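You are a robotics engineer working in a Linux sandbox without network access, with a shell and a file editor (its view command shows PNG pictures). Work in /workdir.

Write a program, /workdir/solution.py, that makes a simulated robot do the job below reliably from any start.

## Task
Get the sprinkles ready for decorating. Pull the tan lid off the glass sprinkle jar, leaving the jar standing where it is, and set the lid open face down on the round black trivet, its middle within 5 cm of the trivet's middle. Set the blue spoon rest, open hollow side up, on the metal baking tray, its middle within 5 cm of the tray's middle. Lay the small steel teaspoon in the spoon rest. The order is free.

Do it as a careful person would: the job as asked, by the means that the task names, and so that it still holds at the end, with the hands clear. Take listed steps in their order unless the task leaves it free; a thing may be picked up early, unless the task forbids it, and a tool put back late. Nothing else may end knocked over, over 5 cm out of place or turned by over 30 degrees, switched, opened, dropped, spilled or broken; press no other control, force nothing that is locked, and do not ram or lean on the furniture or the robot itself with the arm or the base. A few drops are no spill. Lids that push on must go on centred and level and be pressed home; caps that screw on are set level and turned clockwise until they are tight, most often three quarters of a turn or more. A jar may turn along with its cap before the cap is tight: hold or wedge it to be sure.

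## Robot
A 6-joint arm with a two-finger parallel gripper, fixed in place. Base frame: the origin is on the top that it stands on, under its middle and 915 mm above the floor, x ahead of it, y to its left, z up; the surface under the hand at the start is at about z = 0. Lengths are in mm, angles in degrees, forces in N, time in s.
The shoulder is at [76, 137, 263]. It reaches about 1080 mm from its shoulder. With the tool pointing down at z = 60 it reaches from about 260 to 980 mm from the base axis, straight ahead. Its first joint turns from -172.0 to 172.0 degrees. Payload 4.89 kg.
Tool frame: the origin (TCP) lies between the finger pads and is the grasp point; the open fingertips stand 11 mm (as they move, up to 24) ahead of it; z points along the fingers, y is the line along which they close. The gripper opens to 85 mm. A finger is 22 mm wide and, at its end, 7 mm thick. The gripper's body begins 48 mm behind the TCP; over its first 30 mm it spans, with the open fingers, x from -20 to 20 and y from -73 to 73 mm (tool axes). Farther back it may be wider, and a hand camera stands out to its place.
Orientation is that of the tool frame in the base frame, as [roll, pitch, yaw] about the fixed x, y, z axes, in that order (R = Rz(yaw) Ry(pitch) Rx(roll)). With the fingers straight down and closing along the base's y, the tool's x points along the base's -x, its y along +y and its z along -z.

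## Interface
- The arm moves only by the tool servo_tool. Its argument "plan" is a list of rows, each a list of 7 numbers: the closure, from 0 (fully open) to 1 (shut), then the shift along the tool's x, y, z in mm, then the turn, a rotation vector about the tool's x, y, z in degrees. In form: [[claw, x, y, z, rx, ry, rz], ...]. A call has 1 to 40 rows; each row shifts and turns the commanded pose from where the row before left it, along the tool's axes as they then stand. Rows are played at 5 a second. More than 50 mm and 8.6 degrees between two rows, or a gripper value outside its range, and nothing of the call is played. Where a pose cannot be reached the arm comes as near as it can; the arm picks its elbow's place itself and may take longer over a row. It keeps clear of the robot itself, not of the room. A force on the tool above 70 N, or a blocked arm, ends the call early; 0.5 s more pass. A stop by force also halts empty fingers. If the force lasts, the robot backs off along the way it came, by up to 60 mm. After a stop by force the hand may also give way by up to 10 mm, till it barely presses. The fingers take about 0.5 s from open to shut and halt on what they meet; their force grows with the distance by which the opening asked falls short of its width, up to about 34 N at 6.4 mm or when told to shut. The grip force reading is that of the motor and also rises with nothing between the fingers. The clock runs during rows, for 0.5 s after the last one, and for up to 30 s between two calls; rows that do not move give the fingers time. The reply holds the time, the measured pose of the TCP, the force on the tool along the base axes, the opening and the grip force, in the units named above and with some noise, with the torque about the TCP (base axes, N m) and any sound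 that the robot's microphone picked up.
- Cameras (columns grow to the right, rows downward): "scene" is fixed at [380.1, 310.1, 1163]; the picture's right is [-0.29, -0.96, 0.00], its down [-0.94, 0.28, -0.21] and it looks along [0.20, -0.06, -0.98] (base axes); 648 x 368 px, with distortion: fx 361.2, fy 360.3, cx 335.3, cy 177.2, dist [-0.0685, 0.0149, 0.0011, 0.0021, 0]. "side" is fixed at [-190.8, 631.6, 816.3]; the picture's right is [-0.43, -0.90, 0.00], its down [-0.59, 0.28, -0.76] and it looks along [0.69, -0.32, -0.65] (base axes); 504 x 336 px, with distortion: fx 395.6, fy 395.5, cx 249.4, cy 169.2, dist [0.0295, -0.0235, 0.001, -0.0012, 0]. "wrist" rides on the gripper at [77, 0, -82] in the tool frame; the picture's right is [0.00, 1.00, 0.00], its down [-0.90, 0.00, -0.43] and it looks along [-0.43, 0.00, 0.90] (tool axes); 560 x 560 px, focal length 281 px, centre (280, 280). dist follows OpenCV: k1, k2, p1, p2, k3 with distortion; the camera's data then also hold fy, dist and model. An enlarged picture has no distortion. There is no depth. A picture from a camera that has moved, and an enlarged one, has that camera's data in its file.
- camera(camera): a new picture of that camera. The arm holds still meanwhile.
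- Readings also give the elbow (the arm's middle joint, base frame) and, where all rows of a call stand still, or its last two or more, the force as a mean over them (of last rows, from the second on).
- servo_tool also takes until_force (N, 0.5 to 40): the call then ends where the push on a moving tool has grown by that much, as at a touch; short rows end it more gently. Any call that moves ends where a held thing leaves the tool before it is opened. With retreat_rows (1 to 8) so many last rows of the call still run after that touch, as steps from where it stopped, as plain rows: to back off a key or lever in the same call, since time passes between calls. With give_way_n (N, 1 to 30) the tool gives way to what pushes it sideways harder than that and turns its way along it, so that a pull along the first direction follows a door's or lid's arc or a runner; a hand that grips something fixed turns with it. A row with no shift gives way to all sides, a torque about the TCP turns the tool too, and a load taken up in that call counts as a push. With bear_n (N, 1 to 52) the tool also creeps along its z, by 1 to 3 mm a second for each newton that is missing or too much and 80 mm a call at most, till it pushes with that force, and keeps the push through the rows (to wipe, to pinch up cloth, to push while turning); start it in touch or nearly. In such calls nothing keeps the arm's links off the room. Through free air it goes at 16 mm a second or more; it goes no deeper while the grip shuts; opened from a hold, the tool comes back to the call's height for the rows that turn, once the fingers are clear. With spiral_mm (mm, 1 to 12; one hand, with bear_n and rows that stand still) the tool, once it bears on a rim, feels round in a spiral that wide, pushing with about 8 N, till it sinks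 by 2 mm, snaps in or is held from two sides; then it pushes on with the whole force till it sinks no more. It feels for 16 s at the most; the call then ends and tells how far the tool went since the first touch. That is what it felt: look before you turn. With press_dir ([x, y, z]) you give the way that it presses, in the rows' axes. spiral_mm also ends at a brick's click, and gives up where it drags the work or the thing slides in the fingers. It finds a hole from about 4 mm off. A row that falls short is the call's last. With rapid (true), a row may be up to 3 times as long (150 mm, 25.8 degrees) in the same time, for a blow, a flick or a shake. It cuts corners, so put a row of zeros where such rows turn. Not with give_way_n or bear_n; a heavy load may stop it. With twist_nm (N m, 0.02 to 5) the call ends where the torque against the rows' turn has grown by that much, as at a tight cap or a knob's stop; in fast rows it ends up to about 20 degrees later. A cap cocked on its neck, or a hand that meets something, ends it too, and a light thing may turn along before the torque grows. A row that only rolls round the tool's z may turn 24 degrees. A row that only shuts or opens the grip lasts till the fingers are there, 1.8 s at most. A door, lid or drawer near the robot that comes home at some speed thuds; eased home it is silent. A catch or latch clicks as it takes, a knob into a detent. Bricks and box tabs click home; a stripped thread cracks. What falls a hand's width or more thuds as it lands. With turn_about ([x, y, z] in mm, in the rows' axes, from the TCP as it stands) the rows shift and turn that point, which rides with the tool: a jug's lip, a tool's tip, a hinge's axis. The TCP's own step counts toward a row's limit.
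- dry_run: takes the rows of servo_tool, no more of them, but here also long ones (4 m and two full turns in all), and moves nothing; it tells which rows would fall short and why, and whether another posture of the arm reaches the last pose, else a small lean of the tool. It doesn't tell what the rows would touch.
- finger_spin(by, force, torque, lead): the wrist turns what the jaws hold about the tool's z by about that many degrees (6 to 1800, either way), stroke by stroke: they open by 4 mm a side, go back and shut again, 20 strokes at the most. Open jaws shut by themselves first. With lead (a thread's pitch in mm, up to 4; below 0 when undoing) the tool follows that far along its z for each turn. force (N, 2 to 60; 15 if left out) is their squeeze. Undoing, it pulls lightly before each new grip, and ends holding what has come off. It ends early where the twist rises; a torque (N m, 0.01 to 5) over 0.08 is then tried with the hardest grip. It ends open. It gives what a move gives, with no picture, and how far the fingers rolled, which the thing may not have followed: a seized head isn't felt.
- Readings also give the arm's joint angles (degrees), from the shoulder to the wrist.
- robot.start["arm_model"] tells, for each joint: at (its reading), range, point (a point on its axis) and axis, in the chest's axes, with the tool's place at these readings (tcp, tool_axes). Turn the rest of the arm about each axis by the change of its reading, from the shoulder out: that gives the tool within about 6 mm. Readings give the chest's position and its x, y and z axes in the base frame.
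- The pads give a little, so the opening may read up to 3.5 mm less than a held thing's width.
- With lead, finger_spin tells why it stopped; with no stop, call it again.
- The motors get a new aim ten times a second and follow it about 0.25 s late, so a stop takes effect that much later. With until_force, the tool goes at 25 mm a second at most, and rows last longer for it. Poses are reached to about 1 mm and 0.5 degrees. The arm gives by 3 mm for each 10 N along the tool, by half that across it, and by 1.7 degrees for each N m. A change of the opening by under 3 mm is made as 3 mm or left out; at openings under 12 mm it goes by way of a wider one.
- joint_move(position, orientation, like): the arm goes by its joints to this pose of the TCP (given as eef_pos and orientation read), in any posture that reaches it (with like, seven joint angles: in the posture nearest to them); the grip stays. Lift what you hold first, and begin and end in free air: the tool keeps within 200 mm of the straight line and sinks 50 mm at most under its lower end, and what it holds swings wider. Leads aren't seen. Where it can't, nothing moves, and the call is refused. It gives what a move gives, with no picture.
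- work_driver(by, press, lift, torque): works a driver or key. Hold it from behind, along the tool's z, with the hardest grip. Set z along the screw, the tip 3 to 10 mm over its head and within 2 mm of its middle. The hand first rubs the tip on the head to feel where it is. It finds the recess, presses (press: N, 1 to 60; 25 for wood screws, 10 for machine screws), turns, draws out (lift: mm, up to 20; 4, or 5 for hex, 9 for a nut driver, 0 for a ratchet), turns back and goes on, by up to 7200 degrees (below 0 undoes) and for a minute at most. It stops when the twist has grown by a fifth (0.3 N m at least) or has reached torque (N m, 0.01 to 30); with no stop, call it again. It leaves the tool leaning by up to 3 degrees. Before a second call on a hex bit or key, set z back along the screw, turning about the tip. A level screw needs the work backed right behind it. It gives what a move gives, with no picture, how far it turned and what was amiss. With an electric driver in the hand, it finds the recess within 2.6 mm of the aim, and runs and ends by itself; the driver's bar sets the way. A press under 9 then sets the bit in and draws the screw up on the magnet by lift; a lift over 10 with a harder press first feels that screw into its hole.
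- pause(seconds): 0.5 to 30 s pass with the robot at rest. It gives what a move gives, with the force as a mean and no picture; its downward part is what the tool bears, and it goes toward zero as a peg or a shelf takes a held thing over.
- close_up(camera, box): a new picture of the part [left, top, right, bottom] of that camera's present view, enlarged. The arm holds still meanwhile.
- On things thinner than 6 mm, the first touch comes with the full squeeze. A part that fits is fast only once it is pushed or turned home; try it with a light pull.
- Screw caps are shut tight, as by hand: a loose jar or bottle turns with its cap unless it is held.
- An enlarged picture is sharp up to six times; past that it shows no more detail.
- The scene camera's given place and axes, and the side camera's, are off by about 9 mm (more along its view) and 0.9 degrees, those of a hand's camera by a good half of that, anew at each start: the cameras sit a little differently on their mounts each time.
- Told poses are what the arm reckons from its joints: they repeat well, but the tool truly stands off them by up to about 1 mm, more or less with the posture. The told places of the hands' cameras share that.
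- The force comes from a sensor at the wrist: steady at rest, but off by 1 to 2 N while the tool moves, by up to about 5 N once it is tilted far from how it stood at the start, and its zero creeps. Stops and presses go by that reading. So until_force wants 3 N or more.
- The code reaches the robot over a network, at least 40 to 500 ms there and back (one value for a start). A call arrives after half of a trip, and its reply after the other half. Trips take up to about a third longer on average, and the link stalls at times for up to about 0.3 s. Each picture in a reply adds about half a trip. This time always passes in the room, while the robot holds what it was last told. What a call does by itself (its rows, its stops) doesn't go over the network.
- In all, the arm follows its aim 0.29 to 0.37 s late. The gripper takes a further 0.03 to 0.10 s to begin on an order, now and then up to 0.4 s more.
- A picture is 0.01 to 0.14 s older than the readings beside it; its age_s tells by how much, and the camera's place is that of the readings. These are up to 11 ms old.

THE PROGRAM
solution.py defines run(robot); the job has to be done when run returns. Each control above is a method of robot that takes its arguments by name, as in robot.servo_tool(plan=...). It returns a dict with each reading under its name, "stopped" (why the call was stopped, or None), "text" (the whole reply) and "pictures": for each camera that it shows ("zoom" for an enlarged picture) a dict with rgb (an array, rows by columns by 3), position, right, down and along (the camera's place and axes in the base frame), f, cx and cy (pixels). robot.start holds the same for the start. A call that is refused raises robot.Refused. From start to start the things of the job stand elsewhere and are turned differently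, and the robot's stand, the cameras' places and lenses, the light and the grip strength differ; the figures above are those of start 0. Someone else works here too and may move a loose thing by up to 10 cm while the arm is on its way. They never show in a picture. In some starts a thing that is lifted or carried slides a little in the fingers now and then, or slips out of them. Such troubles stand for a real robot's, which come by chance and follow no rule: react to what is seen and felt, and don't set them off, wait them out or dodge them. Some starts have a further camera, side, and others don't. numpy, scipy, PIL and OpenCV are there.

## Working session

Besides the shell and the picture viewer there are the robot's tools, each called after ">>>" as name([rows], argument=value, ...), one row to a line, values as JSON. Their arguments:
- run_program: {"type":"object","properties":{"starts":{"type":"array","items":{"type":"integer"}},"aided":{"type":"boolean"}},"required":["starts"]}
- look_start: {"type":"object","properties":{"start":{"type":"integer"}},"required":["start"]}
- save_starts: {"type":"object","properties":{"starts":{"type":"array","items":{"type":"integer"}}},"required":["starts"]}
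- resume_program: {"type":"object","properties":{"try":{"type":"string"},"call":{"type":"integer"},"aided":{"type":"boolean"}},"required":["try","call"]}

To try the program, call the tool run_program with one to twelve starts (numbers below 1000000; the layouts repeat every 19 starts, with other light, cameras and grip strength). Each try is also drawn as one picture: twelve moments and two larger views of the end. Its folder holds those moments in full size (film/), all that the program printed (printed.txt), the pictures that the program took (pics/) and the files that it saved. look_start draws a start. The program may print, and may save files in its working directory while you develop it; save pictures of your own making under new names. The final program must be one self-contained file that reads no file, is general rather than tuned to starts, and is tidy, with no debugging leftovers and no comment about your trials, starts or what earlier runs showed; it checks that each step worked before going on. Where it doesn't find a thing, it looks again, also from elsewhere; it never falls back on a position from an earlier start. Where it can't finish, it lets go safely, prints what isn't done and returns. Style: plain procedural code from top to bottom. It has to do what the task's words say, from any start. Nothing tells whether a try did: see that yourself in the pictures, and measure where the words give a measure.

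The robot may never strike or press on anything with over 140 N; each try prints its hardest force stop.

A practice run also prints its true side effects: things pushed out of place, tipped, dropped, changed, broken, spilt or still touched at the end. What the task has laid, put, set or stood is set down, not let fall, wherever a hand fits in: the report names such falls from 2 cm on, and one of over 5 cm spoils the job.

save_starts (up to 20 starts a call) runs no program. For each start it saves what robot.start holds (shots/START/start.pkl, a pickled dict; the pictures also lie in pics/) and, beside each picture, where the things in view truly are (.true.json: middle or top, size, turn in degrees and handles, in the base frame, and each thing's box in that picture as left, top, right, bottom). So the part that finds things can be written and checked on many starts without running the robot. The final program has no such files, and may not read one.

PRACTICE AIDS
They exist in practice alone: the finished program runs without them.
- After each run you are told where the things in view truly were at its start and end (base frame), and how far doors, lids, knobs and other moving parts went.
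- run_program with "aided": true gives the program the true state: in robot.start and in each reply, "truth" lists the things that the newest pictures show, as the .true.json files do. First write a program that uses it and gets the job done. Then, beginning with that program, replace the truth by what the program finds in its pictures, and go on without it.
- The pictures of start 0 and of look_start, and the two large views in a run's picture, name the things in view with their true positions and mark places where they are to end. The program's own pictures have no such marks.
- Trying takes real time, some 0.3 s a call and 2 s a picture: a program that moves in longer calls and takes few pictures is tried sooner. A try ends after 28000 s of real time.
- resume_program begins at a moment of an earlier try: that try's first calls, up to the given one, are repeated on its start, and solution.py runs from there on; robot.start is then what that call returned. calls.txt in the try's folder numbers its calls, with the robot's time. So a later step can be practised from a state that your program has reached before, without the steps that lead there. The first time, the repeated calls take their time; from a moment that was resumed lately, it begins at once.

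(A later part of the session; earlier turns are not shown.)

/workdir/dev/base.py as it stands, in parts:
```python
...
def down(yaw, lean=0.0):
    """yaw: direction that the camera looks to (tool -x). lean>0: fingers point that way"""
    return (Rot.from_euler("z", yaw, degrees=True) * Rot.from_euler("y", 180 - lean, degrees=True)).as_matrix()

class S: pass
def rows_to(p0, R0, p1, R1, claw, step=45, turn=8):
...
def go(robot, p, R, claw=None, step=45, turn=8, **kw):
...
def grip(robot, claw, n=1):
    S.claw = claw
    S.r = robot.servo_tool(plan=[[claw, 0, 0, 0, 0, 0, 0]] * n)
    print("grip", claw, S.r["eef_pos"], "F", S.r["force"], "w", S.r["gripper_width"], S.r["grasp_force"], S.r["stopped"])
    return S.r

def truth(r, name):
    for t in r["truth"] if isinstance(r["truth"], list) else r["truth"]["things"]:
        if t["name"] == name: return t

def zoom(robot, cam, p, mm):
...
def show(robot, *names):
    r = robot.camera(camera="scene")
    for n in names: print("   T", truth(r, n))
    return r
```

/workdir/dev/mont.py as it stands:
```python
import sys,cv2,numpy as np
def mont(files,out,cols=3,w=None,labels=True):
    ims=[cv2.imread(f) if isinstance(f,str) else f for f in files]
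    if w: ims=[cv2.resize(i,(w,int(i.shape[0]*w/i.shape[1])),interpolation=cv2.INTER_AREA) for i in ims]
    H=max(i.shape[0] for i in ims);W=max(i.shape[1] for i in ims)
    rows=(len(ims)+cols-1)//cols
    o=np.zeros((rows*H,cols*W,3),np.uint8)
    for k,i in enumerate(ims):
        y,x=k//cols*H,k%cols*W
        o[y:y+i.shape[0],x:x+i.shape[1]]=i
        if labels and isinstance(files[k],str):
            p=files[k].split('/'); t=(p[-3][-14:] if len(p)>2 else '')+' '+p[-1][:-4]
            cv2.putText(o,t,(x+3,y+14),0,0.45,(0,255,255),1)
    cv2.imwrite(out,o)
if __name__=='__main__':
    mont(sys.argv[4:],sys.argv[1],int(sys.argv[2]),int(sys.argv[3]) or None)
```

>>> run_program(starts=[0,1,4], aided=true)

```text
start 0: the program ran to its end; ended at 22 s after 18 calls; force stops 0; side effects: sprinkle jar was pushed out of place; sprinkle jar/cap is still touched; picture: runs/003_start0/film.png
truly, at the start (base frame, mm): sprinkle jar middle [739.0, 558.0, 47.0], turned 115.0 degrees; lid middle [739.0, 558.0, 97.0], turned 115.0 degrees; trivet top [216.0, 250.0, 18.0], turned -88.0 degrees; spoon rest middle [797.0, -76.0, 14.0], turned -63.0 degrees; baking sheet top [653.0, 315.0, 4.0], turned -176.0 degrees; teaspoon middle [630.0, 650.0, 7.0], turned -180.0 degrees; trivet middle [216.0, 250.0, 9.0], turned -88.0 degrees
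truly, at the end (base frame, mm): sprinkle jar middle [740.0, 558.0, 87.0], turned 115.0 degrees; lid middle [740.0, 558.0, 137.0], turned 115.0 degrees; trivet top [216.0, 250.0, 18.0], turned -88.0 degrees; spoon rest middle [797.0, -76.0, 14.0], turned -63.0 degrees; baking sheet top [653.0, 315.0, 4.0], turned -176.0 degrees; teaspoon middle [630.0, 650.0, 7.0], turned -180.0 degrees; wafer bowl middle [510.0, 550.0, 34.0], turned -180.0 degrees; tongs middle [795.0, 765.0, 15.0], turned -87.0 degrees; baking tray middle [653.0, 315.0, 9.0], turned -176.0 degrees; dipping fork middle [675.0, 800.0, 6.0], turned -96.0 degrees; plain pretzel middle [537.0, 788.0, 10.0], turned -105.0 degrees; plain pretzel middle [483.0, 787.0, 10.0], turned 70.0 degrees; pretzel plate middle [510.0, 815.0, 10.0], turned -180.0 degrees; plain pretzel middle [538.0, 843.0, 10.0], turned -160.0 degrees; plain pretzel middle [484.0, 841.0, 10.0], turned -40.0 degrees
go [739. 558. 250.] err [ 0.6 -0.1 -0.2] 0.34 F [-0.6, -0.2, -0.6] w 85.1 0.1 None t 3.6 []
go [739. 558. 140.] err [ 0.6 -0.9  0.5] 0.43 F [-0.2, -0.4, 0.4] w 85.1 0.1 None t 5.4 []
go [739. 558. 112.] err [-0.3 -0.2  0.2] 0.15 F [-0.5, 0.0, -0.2] w 85.1 0.1 None t 6.8 []
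grip 1.0 [738.4, 558.1, 112.7] F [-0.9, -0.4, 2.3] w 68.8 33.5 None
go [739. 558. 114.] err [-0.1  0.  -1.1] 0.29 F [-2.0, 0.3, 0.5] w 68.8 33.7 None t 10.6 []
['force: [-2.0, 0.3, 0.5]', 'wrist_torque: [0.04, -0.01, 0.01]'] ["joints allow a turn about the tool's z of"]
go [739. 558. 116.] err [ 0.1  0.5 -0.1] 0.32 F [-0.3, -0.1, -3.7] w 68.8 34.1 None t 11.9 []
['force: [-0.3, -0.1, -3.7]', 'wrist_torque: [0.03, -0.03, 0.0]'] ["joints allow a turn about the tool's z of"]
go [739. 558. 119.] err [ 0.2  0.2 -0.1] 0.45 F [-0.5, -0.6, -3.9] w 68.8 33.5 None t 13.3 []
['force: [-0.5, -0.6, -3.9]', 'wrist_torque: [0.09, -0.05, 0.0]'] ["joints allow a turn about the tool's z of"]
go [739. 558. 122.] err [-0.1 -0.3  0.1] 0.51 F [-0.3, -0.5, -3.7] w 68.8 32.9 None t 14.6 []
['force: [-0.3, -0.5, -3.7]', 'wrist_torque: [0.08, -0.03, 0.01]'] ["joints allow a turn about the tool's z of"]
go [739. 558. 127.] err [-0.1 -0.3  0.1] 0.47 F [-0.1, -0.7, -3.7] w 68.8 33.4 None t 16.1 []
['force: [-0.1, -0.7, -3.7]', 'wrist_torque: [0.1, -0.02, -0.01]'] ["joints allow a turn about the tool's z of"]
go [739. 558. 137.] err [-0.3 -0.2 -0.2] 0.4 F [-0.2, 0.1, -3.7] w 68.8 33.6 None t 17.4 []
['force: [-0.2, 0.1, -3.7]', 'wrist_torque: [0.0, -0.04, 0.0]'] ["joints allow a turn about the tool's z of"]
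go [739. 558. 152.] err [0.4 0.3 0.5] 0.32 F [-0.5, -0.2, -4.1] w 68.8 32.6 None t 19.2 []
['force: [-0.5, -0.2, -4.1]', 'wrist_torque: [0.0, -0.06, 0.0]'] ["joints allow a turn about the tool's z of"]
time_s: 20.4
eef_pos: [739.3, 558.4, 152.5]
orientation: [-180.0, 0.2, -143.2]
force: [-0.6, -0.1, -4.2]
mean force: [-0.38, -0.16, -4.04]
wrist_torque: [-0.01, -0.09, 0.01]
gripper_width: 68.8
grasp_force: 33.4
joint angles: [30.6, 63.5, 0.0, 35.0, 98.7, 89.9, -6.2]
elbow: [384.1, 200.0, 451.9]
chest position: [0.0, -0.1, 263.1]
chest axes: [[1.0, 0.0, -0.0001], [0.0, 1.0, -0.0001], [0.0001, 0.0001, 1.0]]
   T {'name': 'lid', 'centre': [740.0, 558.0, 137.0], 'size': [70.0, 70.0, 25.0], 'yaw': 115.0, 'tilt': 0, 'foot_top_z': [124.0, 150.0]}
   T {'name': 'sprinkle jar', 'centre': [740.0, 558.0, 87.0], 'size': [70.0, 70.0, 94.0], 'yaw': 115.0, 'tilt': 0, 'foot_top_z': [40.0, 134.0]}

start 1: the program ran to its end; ended at 19 s after 18 calls; force stops 0; side effects: sprinkle jar was pushed out of place; sprinkle jar/cap is still touched; picture: runs/003_start1/film.png
truly, at the start (base frame, mm): sprinkle jar middle [720.0, 57.0, 47.0], turned -87.0 degrees; lid middle [720.0, 57.0, 97.0], turned -87.0 degrees; trivet top [129.0, 234.0, 18.0], turned 102.0 degrees; spoon rest middle [330.0, -287.0, 14.0], turned 101.0 degrees; baking sheet top [440.0, -11.0, 4.0], turned 135.0 degrees; teaspoon middle [759.0, 128.0, 7.0], turned -45.0 degrees; baking tray middle [440.0, -11.0, 9.0], turned 135.0 degrees
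truly, at the end (base frame, mm): sprinkle jar middle [719.0, 57.0, 86.0], turned -87.0 degrees; lid middle [719.0, 57.0, 136.0], turned -87.0 degrees; trivet top [129.0, 234.0, 18.0], turned 102.0 degrees; spoon rest middle [330.0, -287.0, 14.0], turned 101.0 degrees; baking sheet top [440.0, -11.0, 4.0], turned 135.0 degrees; teaspoon middle [759.0, 128.0, 7.0], turned -45.0 degrees; wafer bowl middle [608.0, 240.0, 34.0], turned 135.0 degrees; tongs middle [961.0, 191.0, 15.0], turned -132.0 degrees; baking tray middle [440.0, -11.0, 9.0], turned 135.0 degrees; dipping fork middle [902.0, 301.0, 6.0], turned -141.0 degrees; plain pretzel middle [796.0, 390.0, 10.0], turned -150.0 degrees; plain pretzel middle [757.0, 427.0, 10.0], turned 25.0 degrees; pretzel plate middle [795.0, 428.0, 10.0], turned 135.0 degrees; plain pretzel middle [835.0, 428.0, 10.0], turned 155.0 degrees; plain pretzel middle [796.0, 465.0, 10.0], turned -85.0 degrees
go [720.  57. 250.] err [-0.4  0.8  0.1] 0.14 F [0.5, 0.0, 0.3] w 85.2 0.1 None t 2.6 []
go [720.  57. 140.] err [ 0.2 -0.5 -0.3] 0.03 F [0.3, -0.3, 0.3] w 85.2 0.1 None t 4.1 []
go [720.  57. 112.] err [-0.5  0.4  0. ] 0.03 F [0.0, -0.7, 0.7] w 85.2 0.1 None t 5.3 []
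grip 1.0 [719.6, 57.2, 112.5] F [-0.2, 0.6, 0.4] w 70.0 22.5 None
go [720.  57. 114.] err [ 0.2 -0.6 -1.3] 0.1 F [0.3, 0.0, -2.5] w 70.0 22.7 None t 8.8 []
['force: [0.3, 0.0, -2.5]', 'wrist_torque: [0.0, 0.05, 0.02]'] ["joints allow a turn about the tool's z of"]
go [720.  57. 116.] err [-0.3  0.4  0. ] 0.1 F [0.3, 0.0, -3.2] w 70.0 22.8 None t 10.1 []
['force: [0.3, 0.0, -3.2]', 'wrist_torque: [-0.01, 0.03, 0.01]'] ["joints allow a turn about the tool's z of"]
go [720.  57. 119.] err [0.1 0.3 1.2] 0.45 F [-0.2, -0.2, -2.9] w 70.0 22.6 None t 11.4 []
['force: [-0.2, -0.2, -2.9]', 'wrist_torque: [0.03, -0.04, -0.01]'] ["joints allow a turn about the tool's z of"]
go [720.  57. 122.] err [ 0.1  0.2 -0.5] 0.14 F [-0.2, 0.1, -2.7] w 70.0 22.8 None t 12.4 []
['force: [-0.2, 0.1, -2.7]', 'wrist_torque: [-0.03, -0.03, -0.02]'] ["joints allow a turn about the tool's z of"]
go [720.  57. 127.] err [ 0.6 -0.6  0.3] 0.1 F [0.1, -0.2, -2.4] w 70.0 22.5 None t 13.9 []
['force: [0.1, -0.2, -2.4]', 'wrist_torque: [0.01, 0.0, -0.01]'] ["joints allow a turn about the tool's z of"]
go [720.  57. 137.] err [ 0.2 -0.2 -0.2] 0.14 F [0.0, -0.5, -2.9] w 70.0 22.3 None t 15.2 []
['force: [0.0, -0.5, -2.9]', 'wrist_torque: [0.06, -0.02, -0.02]'] ["joints allow a turn about the tool's z of"]
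go [720.  57. 152.] err [-0.7  0.6  0. ] 0.14 F [0.0, -0.2, -3.1] w 70.0 22.8 None t 16.8 []
['force: [0.0, -0.2, -3.1]', 'wrist_torque: [0.02, -0.01, -0.01]'] ["joints allow a turn about the tool's z of"]
time_s: 18.0
eef_pos: [719.3, 57.6, 152.0]
orientation: [180.0, 0.1, -175.5]
force: [-0.1, -0.6, -3.4]
mean force: [-0.04, -0.39, -3.34]
wrist_torque: [0.08, -0.03, 0.0]
gripper_width: 70.0
grasp_force: 22.6
joint angles: [-6.7, 32.6, 0.0, 92.9, 125.5, 89.9, -11.2]
elbow: [287.9, -20.2, 621.0]
chest position: [0.1, 0.0, 263.2]
chest axes: [[1.0, 0.0, -0.0001], [0.0, 1.0, 0.0], [0.0001, 0.0, 1.0]]
   T {'name': 'lid', 'centre': [719.0, 57.0, 136.0], 'size': [70.0, 70.0, 25.0], 'yaw': -87.0, 'tilt': 0, 'foot_top_z': [124.0, 149.0]}
   T {'name': 'sprinkle jar', 'centre': [719.0, 57.0, 86.0], 'size': [70.0, 70.0, 94.0], 'yaw': -87.0, 'tilt': 0, 'foot_top_z': [39.0, 133.0]}

start 4: the program ran to its end; ended at 18 s after 18 calls; force stops 0; side effects: sprinkle jar was pushed out of place; sprinkle jar/cap is still touched; picture: runs/003_start4/film.png
truly, at the start (base frame, mm): sprinkle jar middle [766.0, 105.0, 47.0], turned -123.0 degrees; lid middle [766.0, 105.0, 97.0], turned -123.0 degrees; trivet top [12.0, 316.0, 19.0], turned -13.0 degrees; spoon rest middle [324.0, -322.0, 14.0], turned -118.0 degrees; baking sheet top [365.0, 66.0, 4.0], turned 123.0 degrees; teaspoon middle [588.0, 427.0, 7.0], turned -39.0 degrees; baking tray middle [365.0, 66.0, 9.0], turned 123.0 degrees
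truly, at the end (base frame, mm): sprinkle jar middle [766.0, 105.0, 87.0], turned -123.0 degrees; lid middle [766.0, 105.0, 137.0], turned -123.0 degrees; trivet top [12.0, 316.0, 19.0], turned -13.0 degrees; spoon rest middle [324.0, -322.0, 14.0], turned -118.0 degrees; baking sheet top [365.0, 66.0, 4.0], turned 123.0 degrees; teaspoon middle [588.0, 427.0, 7.0], turned -39.0 degrees; tongs middle [891.0, 262.0, 15.0], turned -132.0 degrees; dipping fork middle [831.0, 371.0, 6.0], turned -141.0 degrees; wafer bowl middle [537.0, 311.0, 34.0], turned 135.0 degrees; plain pretzel middle [725.0, 460.0, 10.0], turned -150.0 degrees; plain pretzel middle [764.0, 498.0, 10.0], turned 155.0 degrees; pretzel plate middle [725.0, 499.0, 10.0], turned 135.0 degrees; plain pretzel middle [686.0, 498.0, 10.0], turned 25.0 degrees; baking tray middle [365.0, 66.0, 9.0], turned 123.0 degrees
go [766. 105. 250.] err [-0.4 -0.1 -1. ] 0.33 F [0.0, -0.6, 0.0] w 85.1 0.0 None t 2.5 []
go [766. 105. 140.] err [0.3 0.9 0.1] 0.22 F [-0.2, -0.2, 0.5] w 85.1 0.1 None t 3.8 []
go [766. 105. 112.] err [ 0.6 -0.5  0.5] 0.22 F [0.0, -0.2, 0.5] w 85.1 0.1 None t 4.8 []
grip 1.0 [766.3, 104.8, 113.0] F [-0.2, -0.1, 0.2] w 69.7 21.6 None
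go [766. 105. 114.] err [-0.1 -0.2  0.2] 0.14 F [0.1, -0.2, -0.2] w 69.7 22.1 None t 8.5 []
['force: [0.1, -0.2, -0.2]', 'wrist_torque: [0.02, 0.01, 0.0]'] ["joints allow a turn about the tool's z of"]
go [766. 105. 116.] err [ 0.  -0.2 -0.6] 0.14 F [0.4, -0.3, -0.4] w 69.7 21.7 None t 9.4 []
['force: [0.4, -0.3, -0.4]', 'wrist_torque: [0.04, 0.05, -0.01]'] ["joints allow a turn about the tool's z of"]
go [766. 105. 119.] err [ 0.  -0.3 -0.5] 0.1 F [0.2, -0.2, -3.0] w 69.7 21.6 None t 11.4 []
['force: [0.2, -0.2, -3.0]', 'wrist_torque: [0.01, 0.02, -0.01]'] ["joints allow a turn about the tool's z of"]
go [766. 105. 122.] err [-0.2  0.9  0.3] 0.61 F [0.0, -0.2, -3.1] w 69.7 21.4 None t 12.5 []
['force: [0.0, -0.2, -3.1]', 'wrist_torque: [0.02, 0.01, -0.01]'] ["joints allow a turn about the tool's z of"]
go [766. 105. 127.] err [ 0.4 -0.1 -0.2] 0.14 F [0.3, -0.2, -2.7] w 69.7 21.0 None t 13.8 []
['force: [0.3, -0.2, -2.7]', 'wrist_torque: [0.02, 0.05, -0.01]'] ["joints allow a turn about the tool's z of"]
go [766. 105. 137.] err [-0.9  0.1 -0.3] 0.1 F [0.3, -0.1, -3.1] w 69.7 21.1 None t 15.1 []
['force: [0.3, -0.1, -3.1]', 'wrist_torque: [0.01, 0.04, -0.01]'] ["joints allow a turn about the tool's z of"]
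go [766. 105. 152.] err [0.3 0.  1. ] 0.1 F [0.0, -0.3, -3.0] w 69.7 21.9 None t 16.6 []
['force: [0.0, -0.3, -3.0]', 'wrist_torque: [0.03, 0.01, -0.02]'] ["joints allow a turn about the tool's z of"]
time_s: 17.6
eef_pos: [766.4, 105.0, 152.8]
orientation: [179.9, 0.0, -172.2]
force: [0.0, -0.2, -3.1]
mean force: [0.03, -0.34, -3.14]
wrist_torque: [0.02, 0.0, -0.02]
gripper_width: 69.7
grasp_force: 21.8
joint angles: [-2.4, 38.5, 0.0, 82.3, 120.8, 89.9, -10.2]
elbow: [324.8, -3.9, 596.1]
chest position: [-0.0, 0.1, 262.8]
chest axes: [[1.0, 0.0, -0.0001], [0.0, 1.0, 0.0], [0.0001, 0.0, 1.0]]
   T {'name': 'lid', 'centre': [766.0, 105.0, 137.0], 'size': [70.0, 70.0, 25.0], 'yaw': -123.0, 'tilt': 0, 'foot_top_z': [124.0, 150.0]}
   T {'name': 'sprinkle jar', 'centre': [766.0, 105.0, 87.0], 'size': [70.0, 70.0, 94.0], 'yaw': -123.0, 'tilt': 0, 'foot_top_z': [40.0, 134.0]}
```

```bash
cd /workdir; ls runs/003_start*/pics/*.png; python3 dev/mont.py pics/a.png 3 0 runs/003_start0/pics/*zoom.png runs/003_start1/pics/*zoom.png runs/003_start4/pics/*zoom.png; python3 dev/mont.py pics/b.png 3 0 runs/003_start0/pics/0{0[1-9],1?}_wrist.png
```

```text
runs/003_start0/pics/000_scene.png
runs/003_start0/pics/000_side.png
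runs/003_start0/pics/000_wrist.png
runs/003_start0/pics/005_wrist.png
runs/003_start0/pics/007_zoom.png
runs/003_start0/pics/008_wrist.png
runs/003_start0/pics/019_zoom.png
runs/003_start0/pics/020_wrist.png
runs/003_start0/pics/021_scene.png
runs/003_start1/pics/000_scene.png
runs/003_start1/pics/000_side.png
runs/003_start1/pics/000_wrist.png
runs/003_start1/pics/005_wrist.png
runs/003_start1/pics/007_zoom.png
runs/003_start1/pics/008_wrist.png
runs/003_start1/pics/019_zoom.png
runs/003_start1/pics/020_wrist.png
runs/003_start1/pics/021_scene.png
runs/003_start4/pics/000_scene.png
runs/003_start4/pics/000_side.png
runs/003_start4/pics/000_wrist.png
runs/003_start4/pics/004_wrist.png
runs/003_start4/pics/007_zoom.png
runs/003_start4/pics/008_wrist.png
runs/003_start4/pics/019_zoom.png
runs/003_start4/pics/020_wrist.png
runs/003_start4/pics/021_scene.png[ WARN:0@0.025] global loadsave.cpp:275 findDecoder imread_('runs/003_start0/pics/01?_wrist.png'): can't open/read file: check file path/integrity
Traceback (most recent call last):
  File "/workdir/dev/mont.py", line 16, in <module>
    mont(sys.argv[4:],sys.argv[1],int(sys.argv[2]),int(sys.argv[3]) or None)
    ~~~~^^^^^^^^^^^^^^^^^^^^^^^^^^^^^^^^^^^^^^^^^^^^^^^^^^^^^^^^^^^^^^^^^^^^
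  File "/workdir/dev/mont.py", line 5, in mont
    H=max(i.shape[0] for i in ims);W=max(i.shape[1] for i in ims)
  File "/workdir/dev/mont.py", line 5, in <genexpr>
    H=max(i.shape[0] for i in ims);W=max(i.shape[1] for i in ims)
          ^^^^^^^
AttributeError: 'NoneType' object has no attribute 'shape'
```

View /workdir/pics/a.png

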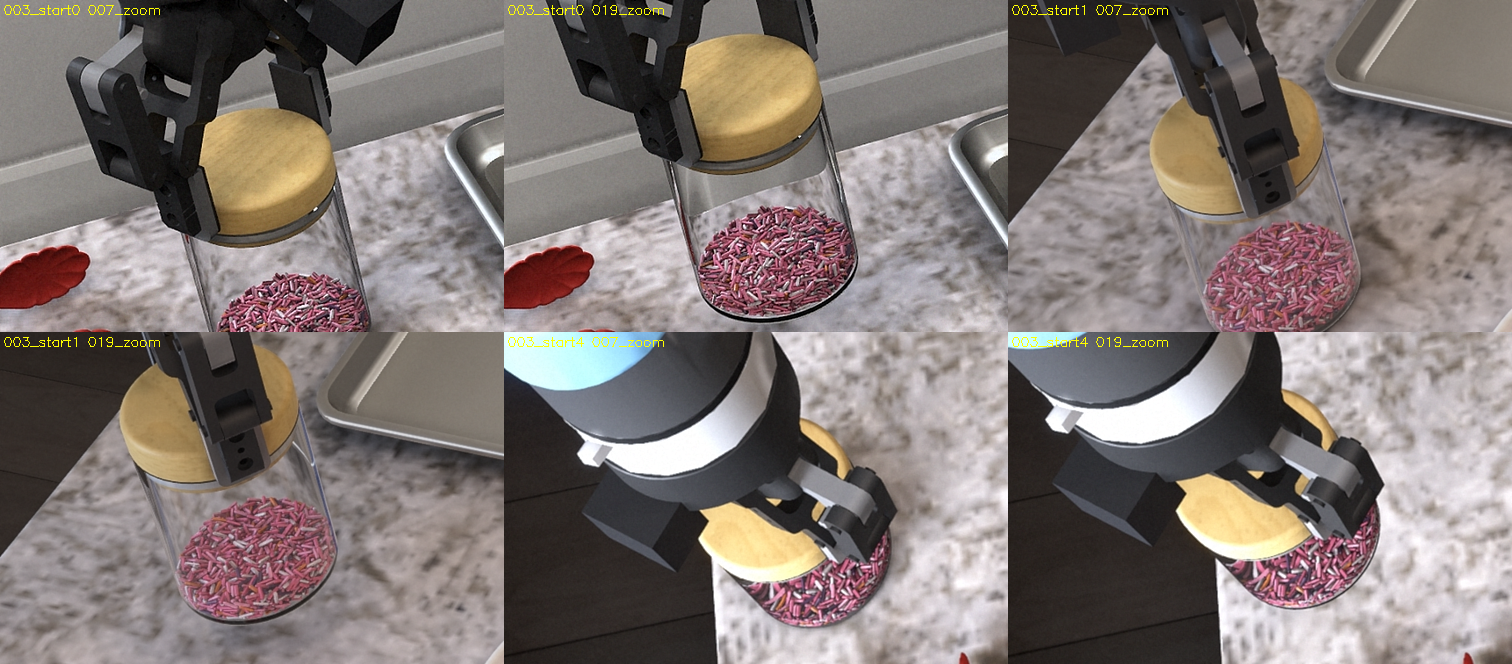

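View /workdir/pics/b.png

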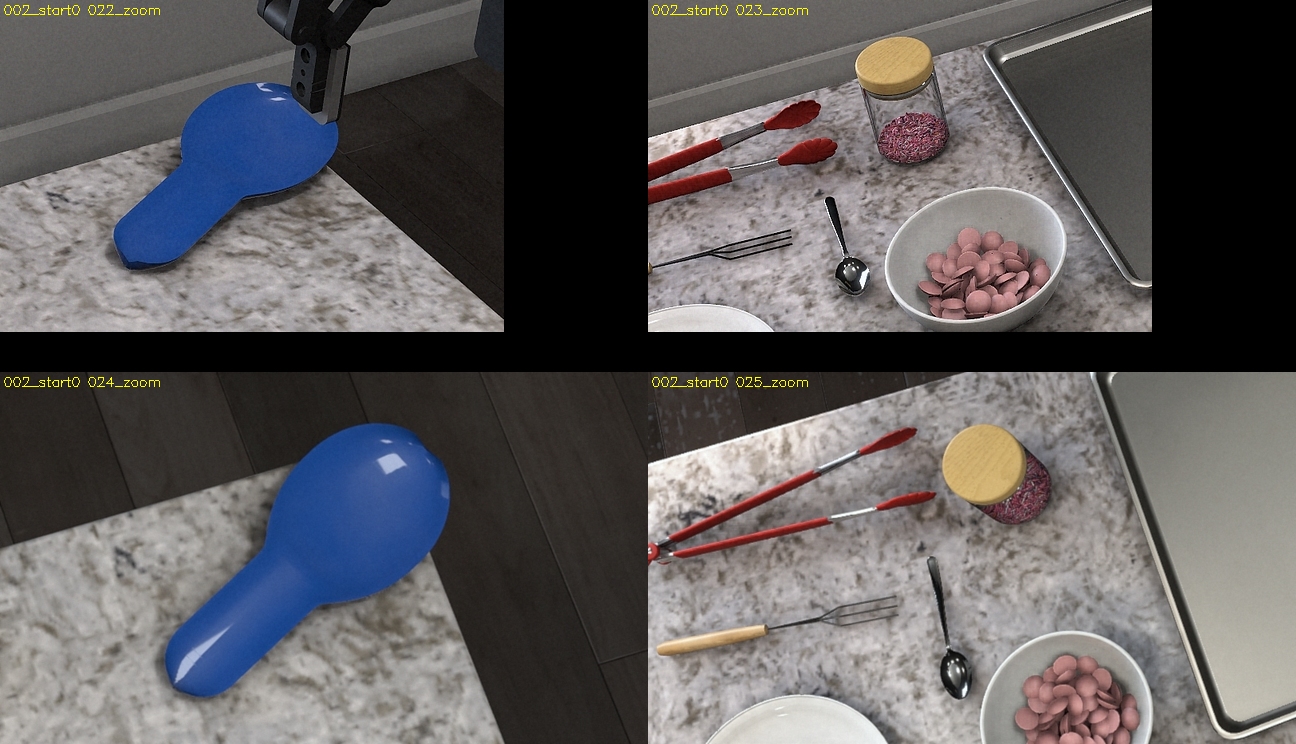

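```bash
cd /workdir; sed -i 's/^    print("go".*/    if S.v: print("go", np.round(p, 1), "err", np.round(p1 - p, 1), "F", S.r["force"], "w", S.r["gripper_width"], S.r["grasp_force"], S.r["stopped"], "t", S.r["time_s"])/; s/^class S: pass/class S: v = False/' dev/base.py; cat dev/base.py > solution.py; cat >> solution.py <<'EOF'

def run(robot):
    S.r = robot.start; S.claw = 0
    T = {n: truth(robot.start, n) for n in ["spoon rest", "lid", "teaspoon", "trivet", "baking sheet"]}
    c = np.array(T["lid"]["centre"]); az = np.degrees(np.arctan2(c[1], c[0]))
    go(robot, [c[0], c[1], 250], down(az))
    go(robot, [c[0], c[1], 140], down(az))
    for z in [118, 121]:
        go(robot, [c[0], c[1], z], down(az), step=15)
        f0 = robot.pause(seconds=0.5)["mean force"]
        grip(robot, 1.0, 3)
        zoom(robot, "side", c, 110)
        go(robot, [c[0], c[1], z + 20], down(az), step=3)
        print(z, np.array(robot.pause(seconds=0.5)["mean force"]) - f0, S.r["gripper_width"])
        zoom(robot, "side", c, 110)
        r = show(robot, "lid", "sprinkle jar")
        if truth(r, "sprinkle jar")["centre"][2] < 50: break
        go(robot, [c[0], c[1], z + 1], down(az), step=3)
        grip(robot, 0, 3)
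EOF
```

```text
(no output)
```

>>> run_program(starts=[0,1,4], aided=true)

```text
start 0: the program ran to its end; ended at 31 s after 22 calls; force stops 0; side effects: none; picture: runs/004_start0/film.png
truly, at the start (base frame, mm): sprinkle jar middle [739.0, 558.0, 47.0], turned 115.0 degrees; lid middle [739.0, 558.0, 97.0], turned 115.0 degrees; trivet top [216.0, 250.0, 18.0], turned -88.0 degrees; spoon rest middle [797.0, -76.0, 14.0], turned -63.0 degrees; baking sheet top [653.0, 315.0, 4.0], turned -176.0 degrees; teaspoon middle [630.0, 650.0, 7.0], turned -180.0 degrees; trivet middle [216.0, 250.0, 9.0], turned -88.0 degrees
truly, at the end (base frame, mm): sprinkle jar middle [739.0, 557.0, 47.0], turned 115.0 degrees; lid middle [739.0, 557.0, 97.0], turned 115.0 degrees; trivet top [216.0, 250.0, 18.0], turned -88.0 degrees; spoon rest middle [797.0, -76.0, 14.0], turned -63.0 degrees; baking sheet top [653.0, 315.0, 4.0], turned -176.0 degrees; teaspoon middle [630.0, 650.0, 7.0], turned -180.0 degrees; wafer bowl middle [510.0, 550.0, 34.0], turned -180.0 degrees; tongs middle [795.0, 765.0, 15.0], turned -87.0 degrees; baking tray middle [653.0, 315.0, 9.0], turned -176.0 degrees; dipping fork middle [675.0, 800.0, 6.0], turned -96.0 degrees; plain pretzel middle [537.0, 788.0, 10.0], turned -105.0 degrees; plain pretzel middle [483.0, 787.0, 10.0], turned 70.0 degrees; pretzel plate middle [510.0, 815.0, 10.0], turned -180.0 degrees; plain pretzel middle [538.0, 843.0, 10.0], turned -160.0 degrees; plain pretzel middle [484.0, 841.0, 10.0], turned -40.0 degrees
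grip 1.0 [738.3, 558.2, 118.1] F [-0.7, -0.1, -0.3] w 68.8 33.5 None
118 [-0.03 -0.23 -3.52] 68.8
   T {'name': 'lid', 'centre': [740.0, 557.0, 116.0], 'size': [70.0, 70.0, 25.0], 'yaw': 115.0, 'tilt': 0, 'foot_top_z': [103.0, 129.0]}
   T {'name': 'sprinkle jar', 'centre': [740.0, 557.0, 66.0], 'size': [70.0, 70.0, 94.0], 'yaw': 115.0, 'tilt': 0, 'foot_top_z': [19.0, 113.0]}
grip 0 [739.3, 558.2, 119.4] F [0.0, 0.0, -0.4] w 85.1 0.0 None
grip 1.0 [738.1, 558.7, 121.4] F [-0.8, -0.2, -0.3] w 68.8 33.2 None
121 [-0.63  0.01 -3.39] 68.8
   T {'name': 'lid', 'centre': [740.0, 557.0, 116.0], 'size': [70.0, 70.0, 25.0], 'yaw': 115.0, 'tilt': 0, 'foot_top_z': [103.0, 129.0]}
   T {'name': 'sprinkle jar', 'centre': [739.0, 557.0, 66.0], 'size': [70.0, 70.0, 94.0], 'yaw': 115.0, 'tilt': 0, 'foot_top_z': [19.0, 113.0]}
grip 0 [738.8, 557.5, 122.1] F [-0.5, 0.2, -0.1] w 85.1 0.0 None

start 1: the program ran to its end; ended at 28 s after 22 calls; force stops 0; side effects: none; picture: runs/004_start1/film.png
truly, at the start (base frame, mm): sprinkle jar middle [720.0, 57.0, 47.0], turned -87.0 degrees; lid middle [720.0, 57.0, 97.0], turned -87.0 degrees; trivet top [129.0, 234.0, 18.0], turned 102.0 degrees; spoon rest middle [330.0, -287.0, 14.0], turned 101.0 degrees; baking sheet top [440.0, -11.0, 4.0], turned 135.0 degrees; teaspoon middle [759.0, 128.0, 7.0], turned -45.0 degrees; baking tray middle [440.0, -11.0, 9.0], turned 135.0 degrees
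truly, at the end (base frame, mm): sprinkle jar middle [720.0, 57.0, 47.0], turned -87.0 degrees; lid middle [720.0, 57.0, 97.0], turned -87.0 degrees; trivet top [129.0, 234.0, 18.0], turned 102.0 degrees; spoon rest middle [330.0, -287.0, 14.0], turned 101.0 degrees; baking sheet top [440.0, -11.0, 4.0], turned 135.0 degrees; teaspoon middle [759.0, 128.0, 7.0], turned -45.0 degrees; wafer bowl middle [608.0, 240.0, 34.0], turned 135.0 degrees; tongs middle [961.0, 191.0, 15.0], turned -132.0 degrees; baking tray middle [440.0, -11.0, 9.0], turned 135.0 degrees; dipping fork middle [902.0, 301.0, 6.0], turned -141.0 degrees; plain pretzel middle [796.0, 390.0, 10.0], turned -150.0 degrees; plain pretzel middle [757.0, 427.0, 10.0], turned 25.0 degrees; pretzel plate middle [795.0, 428.0, 10.0], turned 135.0 degrees; plain pretzel middle [835.0, 428.0, 10.0], turned 155.0 degrees; plain pretzel middle [796.0, 465.0, 10.0], turned -85.0 degrees
grip 1.0 [719.6, 57.4, 118.7] F [-0.8, -0.2, 0.6] w 70.0 22.4 None
118 [-0.07  0.24 -3.79] 70.0
   T {'name': 'lid', 'centre': [720.0, 56.0, 116.0], 'size': [70.0, 70.0, 25.0], 'yaw': -87.0, 'tilt': 0, 'foot_top_z': [103.0, 129.0]}
   T {'name': 'sprinkle jar', 'centre': [720.0, 56.0, 66.0], 'size': [70.0, 70.0, 94.0], 'yaw': -87.0, 'tilt': 0, 'foot_top_z': [19.0, 113.0]}
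grip 0 [720.0, 57.6, 118.7] F [0.0, -0.5, 0.2] w 85.2 0.0 None
grip 1.0 [720.0, 57.6, 121.6] F [-0.9, -0.2, 0.0] w 70.0 22.5 None
121 [-0.19 -0.02 -2.24] 70.0
   T {'name': 'lid', 'centre': [720.0, 56.0, 116.0], 'size': [70.0, 70.0, 25.0], 'yaw': -87.0, 'tilt': 0, 'foot_top_z': [103.0, 129.0]}
   T {'name': 'sprinkle jar', 'centre': [720.0, 56.0, 66.0], 'size': [70.0, 70.0, 94.0], 'yaw': -87.0, 'tilt': 0, 'foot_top_z': [19.0, 113.0]}
grip 0 [720.2, 57.0, 122.7] F [0.2, -0.5, 0.7] w 85.2 0.0 None

start 4: the program ran to its end; ended at 27 s after 22 calls; force stops 0; side effects: none; picture: runs/004_start4/film.png
truly, at the start (base frame, mm): sprinkle jar middle [766.0, 105.0, 47.0], turned -123.0 degrees; lid middle [766.0, 105.0, 97.0], turned -123.0 degrees; trivet top [12.0, 316.0, 19.0], turned -13.0 degrees; spoon rest middle [324.0, -322.0, 14.0], turned -118.0 degrees; baking sheet top [365.0, 66.0, 4.0], turned 123.0 degrees; teaspoon middle [588.0, 427.0, 7.0], turned -39.0 degrees; baking tray middle [365.0, 66.0, 9.0], turned 123.0 degrees
truly, at the end (base frame, mm): sprinkle jar middle [766.0, 106.0, 47.0], turned -122.0 degrees; lid middle [766.0, 106.0, 97.0], turned -122.0 degrees; trivet top [12.0, 316.0, 19.0], turned -13.0 degrees; spoon rest middle [324.0, -322.0, 14.0], turned -118.0 degrees; baking sheet top [365.0, 66.0, 4.0], turned 123.0 degrees; teaspoon middle [588.0, 427.0, 7.0], turned -39.0 degrees; tongs middle [891.0, 262.0, 15.0], turned -132.0 degrees; dipping fork middle [831.0, 371.0, 6.0], turned -141.0 degrees; wafer bowl middle [537.0, 311.0, 34.0], turned 135.0 degrees; plain pretzel middle [725.0, 460.0, 10.0], turned -150.0 degrees; plain pretzel middle [764.0, 498.0, 10.0], turned 155.0 degrees;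 pretzel plate middle [725.0, 499.0, 10.0], turned 135.0 degrees; plain pretzel middle [686.0, 498.0, 10.0], turned 25.0 degrees; baking tray middle [365.0, 66.0, 9.0], turned 123.0 degrees; plain pretzel middle [725.0, 535.0, 10.0], turned -85.0 degrees
grip 1.0 [765.6, 104.8, 118.6] F [-0.4, -0.4, 0.3] w 69.7 21.4 None
118 [ 0.02  0.11 -3.3 ] 69.7
   T {'name': 'lid', 'centre': [767.0, 105.0, 116.0], 'size': [70.0, 70.0, 25.0], 'yaw': -123.0, 'tilt': 0, 'foot_top_z': [103.0, 129.0]}
   T {'name': 'sprinkle jar', 'centre': [766.0, 105.0, 66.0], 'size': [70.0, 70.0, 94.0], 'yaw': -123.0, 'tilt': 0, 'foot_top_z': [19.0, 113.0]}
grip 0 [766.5, 105.1, 119.0] F [-0.1, -0.2, 0.0] w 85.1 0.0 None
grip 1.0 [766.5, 104.8, 121.2] F [-0.7, -0.1, 0.4] w 69.7 21.7 None
121 [-0.1   0.21 -2.91] 69.7
   T {'name': 'lid', 'centre': [767.0, 105.0, 116.0], 'size': [70.0, 70.0, 25.0], 'yaw': -122.0, 'tilt': 0, 'foot_top_z': [103.0, 129.0]}
   T {'name': 'sprinkle jar', 'centre': [767.0, 105.0, 66.0], 'size': [70.0, 70.0, 94.0], 'yaw': -122.0, 'tilt': 0, 'foot_top_z': [19.0, 113.0]}
grip 0 [766.1, 105.0, 122.2] F [0.3, -0.1, 0.2] w 85.1 0.0 None
```

```bash
cd /workdir; cat >> dev/base.py <<'EOF'

def rep(tag, r=None):
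    r = r or S.r
    l, j = truth(r, "lid"), truth(r, "sprinkle jar")
    print(tag, "t", r["time_s"], r["eef_pos"], r["orientation"], "F", r["force"], "M", r["wrist_torque"], "w", r["gripper_width"], r["stopped"],
          "| lid", l and (l["centre"], l["yaw"], l["tilt"]), "jar", j and (j["centre"], j["yaw"], j["tilt"]), [k + str(r[k]) for k in r if "sound" in k or "hear" in k])
def sv(robot, tag, plan, **kw):
    S.r = robot.servo_tool(plan=[[float(v) for v in row] for row in plan], **kw); rep(tag); return S.r
EOF
cat dev/base.py > solution.py; cat >> solution.py <<'EOF'

def run(robot):
    S.r = robot.start; S.claw = 0
    T = {n: truth(robot.start, n) for n in ["spoon rest", "lid", "teaspoon", "trivet", "baking sheet"]}
    c = np.array(T["lid"]["centre"]); az = np.degrees(np.arctan2(c[1], c[0]))
    go(robot, [c[0], c[1], 250], down(az))
    go(robot, [c[0], c[1], 140], down(az))
    go(robot, [c[0], c[1], 115], down(az), step=15)
    grip(robot, 1.0, 3)
    rep("gripped")
    sv(robot, "press", [[1, 0, 0, 1.5, 0, 0, 0]] * 2)
    for i in range(8):
        sv(robot, "rock", [[1, 0, 0, 0, 1.5, 0, 0]], turn_about=[0, 35, 21])
        r = zoom(robot, "side", c, 110)
        l, j = truth(r, "lid"), truth(r, "sprinkle jar")
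        print("    ", l["centre"], l["tilt"], j["centre"], j["tilt"])
    print(S.r["text"])
EOF
```

```text
(no output)
```

>>> run_program(starts=[0,1], aided=true)

```text
start 0: the program ran to its end; ended at 21 s after 21 calls; force stops 0; side effects: sprinkle jar/cap is still touched; picture: runs/005_start0/film.png
truly, at the start (base frame, mm): sprinkle jar middle [739.0, 558.0, 47.0], turned 115.0 degrees; lid middle [739.0, 558.0, 97.0], turned 115.0 degrees; trivet top [216.0, 250.0, 18.0], turned -88.0 degrees; spoon rest middle [797.0, -76.0, 14.0], turned -63.0 degrees; baking sheet top [653.0, 315.0, 4.0], turned -176.0 degrees; teaspoon middle [630.0, 650.0, 7.0], turned -180.0 degrees; trivet middle [216.0, 250.0, 9.0], turned -88.0 degrees
truly, at the end (base frame, mm): sprinkle jar middle [743.0, 553.0, 50.0], turned 115.0 degrees; lid middle [738.0, 559.0, 102.0], turned 115.0 degrees; trivet top [216.0, 250.0, 18.0], turned -88.0 degrees; spoon rest middle [797.0, -76.0, 14.0], turned -63.0 degrees; baking sheet top [653.0, 315.0, 4.0], turned -176.0 degrees; teaspoon middle [630.0, 650.0, 7.0], turned -180.0 degrees; tongs middle [795.0, 765.0, 15.0], turned -87.0 degrees; wafer bowl middle [510.0, 550.0, 34.0], turned -180.0 degrees; baking tray middle [653.0, 315.0, 9.0], turned -176.0 degrees; dipping fork middle [675.0, 800.0, 6.0], turned -96.0 degrees; plain pretzel middle [537.0, 788.0, 10.0], turned -105.0 degrees; plain pretzel middle [483.0, 787.0, 10.0], turned 70.0 degrees; pretzel plate middle [510.0, 815.0, 10.0], turned -180.0 degrees; plain pretzel middle [538.0, 843.0, 10.0], turned -160.0 degrees; plain pretzel middle [484.0, 841.0, 10.0], turned -40.0 degrees
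8] F [-2.1, -0.9, 5.4] M [-0.04, -0.01, 0.01] w 68.8 None | lid ([739.0, 558.0, 97.0], 115.0, 0) jar ([739.0, 558.0, 47.0], 115.0, 0) []
rock t 10.5 [738.1, 558.8, 115.5] [-179.2, -0.2, -142.7] F [-1.8, 0.5, 4.3] M [0.28, 0.27, 0.02] w 68.8 None | lid ([738.0, 558.0, 97.0], 115.0, 1) jar ([739.0, 558.0, 47.0], 115.0, 1) []
     [738.0, 558.0, 97.0] 1 [739.0, 558.0, 47.0] 1
rock t 12.0 [738.0, 560.0, 115.8] [-177.9, -0.2, -142.6] F [-2.7, 1.0, 3.6] M [0.34, 0.32, 0.04] w 68.8 None | lid ([739.0, 559.0, 98.0], 115.0, 2) jar ([740.0, 558.0, 48.0], 115.0, 2) []
     [739.0, 559.0, 98.0] 2 [740.0, 558.0, 48.0] 2
rock t 13.4 [737.5, 560.2, 116.7] [-176.3, -0.1, -142.9] F [-2.1, 1.6, 3.4] M [0.44, 0.33, 0.0] w 68.8 None | lid ([738.0, 559.0, 99.0], 115.0, 4) jar ([740.0, 556.0, 49.0], 115.0, 3) []
     [738.0, 559.0, 99.0] 4 [740.0, 556.0, 49.0] 3
rock t 14.9 [736.5, 561.7, 117.2] [-174.7, -0.2, -142.9] F [-1.5, 1.9, 2.5] M [0.34, 0.34, 0.01] w 68.8 None | lid ([738.0, 560.0, 99.0], 115.0, 5) jar ([740.0, 556.0, 49.0], 115.0, 5) []
     [738.0, 560.0, 99.0] 5 [741.0, 556.0, 49.0] 5
rock t 16.4 [736.7, 560.7, 117.5] [-173.1, -0.1, -142.9] F [-0.6, 1.8, 2.4] M [0.22, 0.26, -0.01] w 68.8 None | lid ([738.0, 559.0, 100.0], 115.0, 7) jar ([742.0, 554.0, 50.0], 115.0, 7) []
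     [738.0, 559.0, 100.0] 7 [742.0, 554.0, 50.0] 7
rock t 17.8 [737.2, 560.6, 118.5] [-171.2, -0.1, -142.9] F [0.5, 0.0, 4.2] M [-0.01, 0.13, 0.01] w 68.8 None | lid ([739.0, 558.0, 101.0], 115.0, 9) jar ([743.0, 553.0, 50.0], 115.0, 7) ['heardpop']
     [739.0, 558.0, 101.0] 9 [743.0, 553.0, 50.0] 7
rock t 19.3 [736.4, 561.1, 118.8] [-169.7, -0.1, -143.1] F [0.8, 0.4, 3.2] M [0.02, 0.1, 0.0] w 68.8 None | lid ([739.0, 558.0, 101.0], 115.0, 10) jar ([743.0, 553.0, 50.0], 115.0, 7) []
     [739.0, 558.0, 101.0] 10 [743.0, 553.0, 50.0] 7
rock t 20.7 [736.6, 562.0, 119.5] [-168.3, -0.2, -143.1] F [0.3, 0.1, 3.0] M [0.03, 0.08, 0.01] w 68.8 None | lid ([739.0, 559.0, 102.0], 115.0, 12) jar ([743.0, 553.0, 50.0], 115.0, 7) []
     [739.0, 559.0, 102.0] 12 [743.0, 553.0, 50.0] 7
time_s: 20.7
eef_pos: [736.6, 562.0, 119.5]
orientation: [-168.3, -0.2, -143.1]
force: [0.3, 0.1, 3.0]
wrist_torque: [0.03, 0.08, 0.01]
gripper_width: 68.8
grasp_force: 34.0
joint angles: [34.2, 66.5, 0.0, 34.9, 101.7, 101.7, -2.8]
elbow: [377.9, 225.1, 432.9]
joints allow a turn about the tool's z of: [170.0, -170.0]
chest position: [0.0, -0.1, 263.1]
chest axes: [[1.0, 0.0, 0.0001], [0.0, 1.0, 0.0001], [-0.0001, -0.0001, 1.0]]

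start 1: the program ran to its end; ended at 19 s after 21 calls; force stops 0; side effects: sprinkle jar/cap is still touched; picture: runs/005_start1/film.png
truly, at the start (base frame, mm): sprinkle jar middle [720.0, 57.0, 47.0], turned -87.0 degrees; lid middle [720.0, 57.0, 97.0], turned -87.0 degrees; trivet top [129.0, 234.0, 18.0], turned 102.0 degrees; spoon rest middle [330.0, -287.0, 14.0], turned 101.0 degrees; baking sheet top [440.0, -11.0, 4.0], turned 135.0 degrees; teaspoon middle [759.0, 128.0, 7.0], turned -45.0 degrees; baking tray middle [440.0, -11.0, 9.0], turned 135.0 degrees
truly, at the end (base frame, mm): sprinkle jar middle [720.0, 50.0, 50.0], turned -87.0 degrees; lid middle [720.0, 58.0, 102.0], turned -87.0 degrees; trivet top [129.0, 234.0, 18.0], turned 102.0 degrees; spoon rest middle [330.0, -287.0, 14.0], turned 101.0 degrees; baking sheet top [440.0, -11.0, 4.0], turned 135.0 degrees; teaspoon middle [759.0, 128.0, 7.0], turned -45.0 degrees; wafer bowl middle [608.0, 240.0, 34.0], turned 135.0 degrees; tongs middle [961.0, 191.0, 15.0], turned -132.0 degrees; baking tray middle [440.0, -11.0, 9.0], turned 135.0 degrees; dipping fork middle [902.0, 301.0, 6.0], turned -141.0 degrees; plain pretzel middle [796.0, 390.0, 10.0], turned -150.0 degrees; plain pretzel middle [757.0, 427.0, 10.0], turned 25.0 degrees; pretzel plate middle [795.0, 428.0, 10.0], turned 135.0 degrees; plain pretzel middle [835.0, 428.0, 10.0], turned 155.0 degrees; plain pretzel middle [796.0, 465.0, 10.0], turned -85.0 degrees
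87.0, 0) []
press t 8.3 [720.0, 57.3, 115.7] [179.8, -0.1, -175.2] F [-4.0, 0.6, 10.2] M [0.15, 0.03, 0.02] w 70.0 None | lid ([720.0, 57.0, 97.0], -87.0, 0) jar ([720.0, 57.0, 47.0], -87.0, 0) []
rock t 9.3 [719.7, 58.0, 115.7] [-179.6, 0.0, -175.1] F [-2.2, 1.0, 7.8] M [0.46, 0.06, 0.07] w 70.0 None | lid ([720.0, 58.0, 97.0], -87.0, 0) jar ([720.0, 57.0, 47.0], -87.0, 0) []
     [720.0, 58.0, 97.0] 0 [720.0, 57.0, 47.0] 0
rock t 10.7 [719.9, 59.0, 115.9] [-178.1, 0.2, -175.4] F [-1.1, 2.4, 4.4] M [0.54, -0.06, 0.03] w 70.0 None | lid ([720.0, 58.0, 98.0], -87.0, 1) jar ([720.0, 57.0, 48.0], -87.0, 1) []
     [720.0, 58.0, 98.0] 1 [720.0, 57.0, 48.0] 1
rock t 12.0 [720.4, 60.0, 115.9] [-176.7, 0.0, -175.3] F [-1.6, 2.3, 2.9] M [0.41, -0.01, 0.03] w 70.0 None | lid ([720.0, 59.0, 98.0], -87.0, 3) jar ([720.0, 56.0, 48.0], -87.0, 2) []
     [721.0, 59.0, 98.0] 3 [720.0, 56.0, 48.0] 2
rock t 13.3 [719.6, 60.4, 116.6] [-175.3, 0.3, -175.3] F [-0.9, 2.8, 2.5] M [0.43, -0.1, -0.01] w 70.0 None | lid ([720.0, 59.0, 99.0], -87.0, 4) jar ([720.0, 55.0, 49.0], -87.0, 4) []
     [720.0, 59.0, 99.0] 4 [720.0, 55.0, 49.0] 4
rock t 14.6 [719.8, 60.9, 117.0] [-173.1, 0.0, -175.3] F [0.0, 1.1, 1.6] M [0.33, 0.06, 0.0] w 70.0 None | lid ([720.0, 59.0, 99.0], -87.0, 6) jar ([720.0, 54.0, 49.0], -87.0, 6) []
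     [720.0, 59.0, 99.0] 6 [720.0, 54.0, 49.0] 6
rock t 15.9 [719.6, 61.1, 117.3] [-171.8, 0.0, -175.2] F [-1.0, 0.7, 0.5] M [0.3, -0.18, 0.02] w 70.0 None | lid ([720.0, 58.0, 100.0], -87.0, 7) jar ([720.0, 52.0, 50.0], -87.0, 7) []
     [720.0, 58.0, 100.0] 7 [720.0, 52.0, 50.0] 7
rock t 17.4 [719.2, 60.7, 118.0] [-169.9, 0.0, -175.3] F [-2.0, -2.1, 8.1] M [-0.04, -0.24, 0.03] w 70.0 None | lid ([720.0, 57.0, 100.0], -87.0, 9) jar ([720.0, 50.0, 50.0], -87.0, 8) ['heardpop']
     [720.0, 57.0, 101.0] 9 [720.0, 50.0, 50.0] 8
rock t 18.7 [719.7, 61.8, 119.3] [-168.3, 0.1, -175.3] F [-0.5, -0.5, 2.4] M [0.1, -0.09, 0.01] w 70.0 None | lid ([720.0, 58.0, 102.0], -87.0, 11) jar ([720.0, 50.0, 50.0], -87.0, 8) []
     [720.0, 58.0, 102.0] 11 [720.0, 50.0, 50.0] 8
time_s: 18.7
eef_pos: [719.7, 61.8, 119.3]
orientation: [-168.3, 0.1, -175.3]
force: [-0.5, -0.5, 2.4]
wrist_torque: [0.1, -0.09, 0.01]
gripper_width: 70.0
grasp_force: 23.5
joint angles: [-2.1, 36.2, 0.0, 93.9, 131.5, 101.6, -6.9]
elbow: [310.9, -2.2, 606.0]
joints allow a turn about the tool's z of: [180.0, -160.0]
chest position: [0.1, 0.0, 263.2]
chest axes: [[1.0, 0.0, 0.0], [0.0, 1.0, 0.0], [0.0, 0.0, 1.0]]
```

```bash
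cd /workdir; head -4 runs/005_start0/printed.txt; cat dev/base.py > solution.py; cat >> solution.py <<'EOF'

def run(robot):
    S.r = robot.start; S.claw = 0
    T = {n: truth(robot.start, n) for n in ["spoon rest", "lid", "teaspoon", "trivet", "baking sheet"]}
    c = np.array(T["lid"]["centre"]); az = np.degrees(np.arctan2(c[1], c[0]))
    go(robot, [c[0], c[1], 250], down(az))
    go(robot, [c[0], c[1], 140], down(az))
    go(robot, [c[0], c[1], 115], down(az), step=15)
    grip(robot, 1.0, 3)
    rep("gripped")
    sv(robot, "press", [[1, 0, 0, 1.5, 0, 0, 0]] * 2)
    sv(robot, "rock", [[1, 0, 0, 0, 1.5, 0, 0]] * 2, turn_about=[0, 35, 21])
    for i in range(5):
        S.r = robot.pause(seconds=2); rep("wait")
        if "heard" in S.r: break
    else:
        sv(robot, "back", [[1, 0, 0, 0, -1.5, 0, 0]] * 2, turn_about=[0, 35, 21])
        for k in range(6):
            s = -1 if k % 2 == 0 else 1
            sv(robot, "rock", [[1, 0, 0, 0, s * 1.5, 0, 0]] * 2, turn_about=[0, s * 35, 21])
            h = "heard" in S.r
            sv(robot, "back", [[1, 0, 0, 0, -s * 1.5, 0, 0]] * 2, turn_about=[0, s * 35, 21])
            if h: break
EOF
```

```text
grip 1.0 [739.0, 557.9, 115.1] F [-0.7, 0.2, 0.0] w 68.8 33.3 None
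gripped t 8.1 [739.0, 557.9, 115.1] [-179.9, -0.3, -142.8] F [-0.7, 0.2, 0.0] M [-0.02, -0.05, 0.0] w 68.8 None | lid ([739.0, 558.0, 97.0], 115.0, 0) jar ([739.0, 558.0, 47.0], 115.0, 0) []
press t 9.4 [739.0, 557.9, 115.1] [-179.9, -0.3, -142.8] F [-2.1, -0.9, 5.4] M [-0.04, -0.01, 0.01] w 68.8 None | lid ([739.0, 558.0, 97.0], 115.0, 0) jar ([739.0, 558.0, 47.0], 115.0, 0) []
rock t 10.5 [738.1, 558.8, 115.5] [-179.2, -0.2, -142.7] F [-1.8, 0.5, 4.3] M [0.28, 0.27, 0.02] w 68.8 None | lid ([738.0, 558.0, 97.0], 115.0, 1) jar ([739.0, 558.0, 47.0], 115.0, 1) []
```

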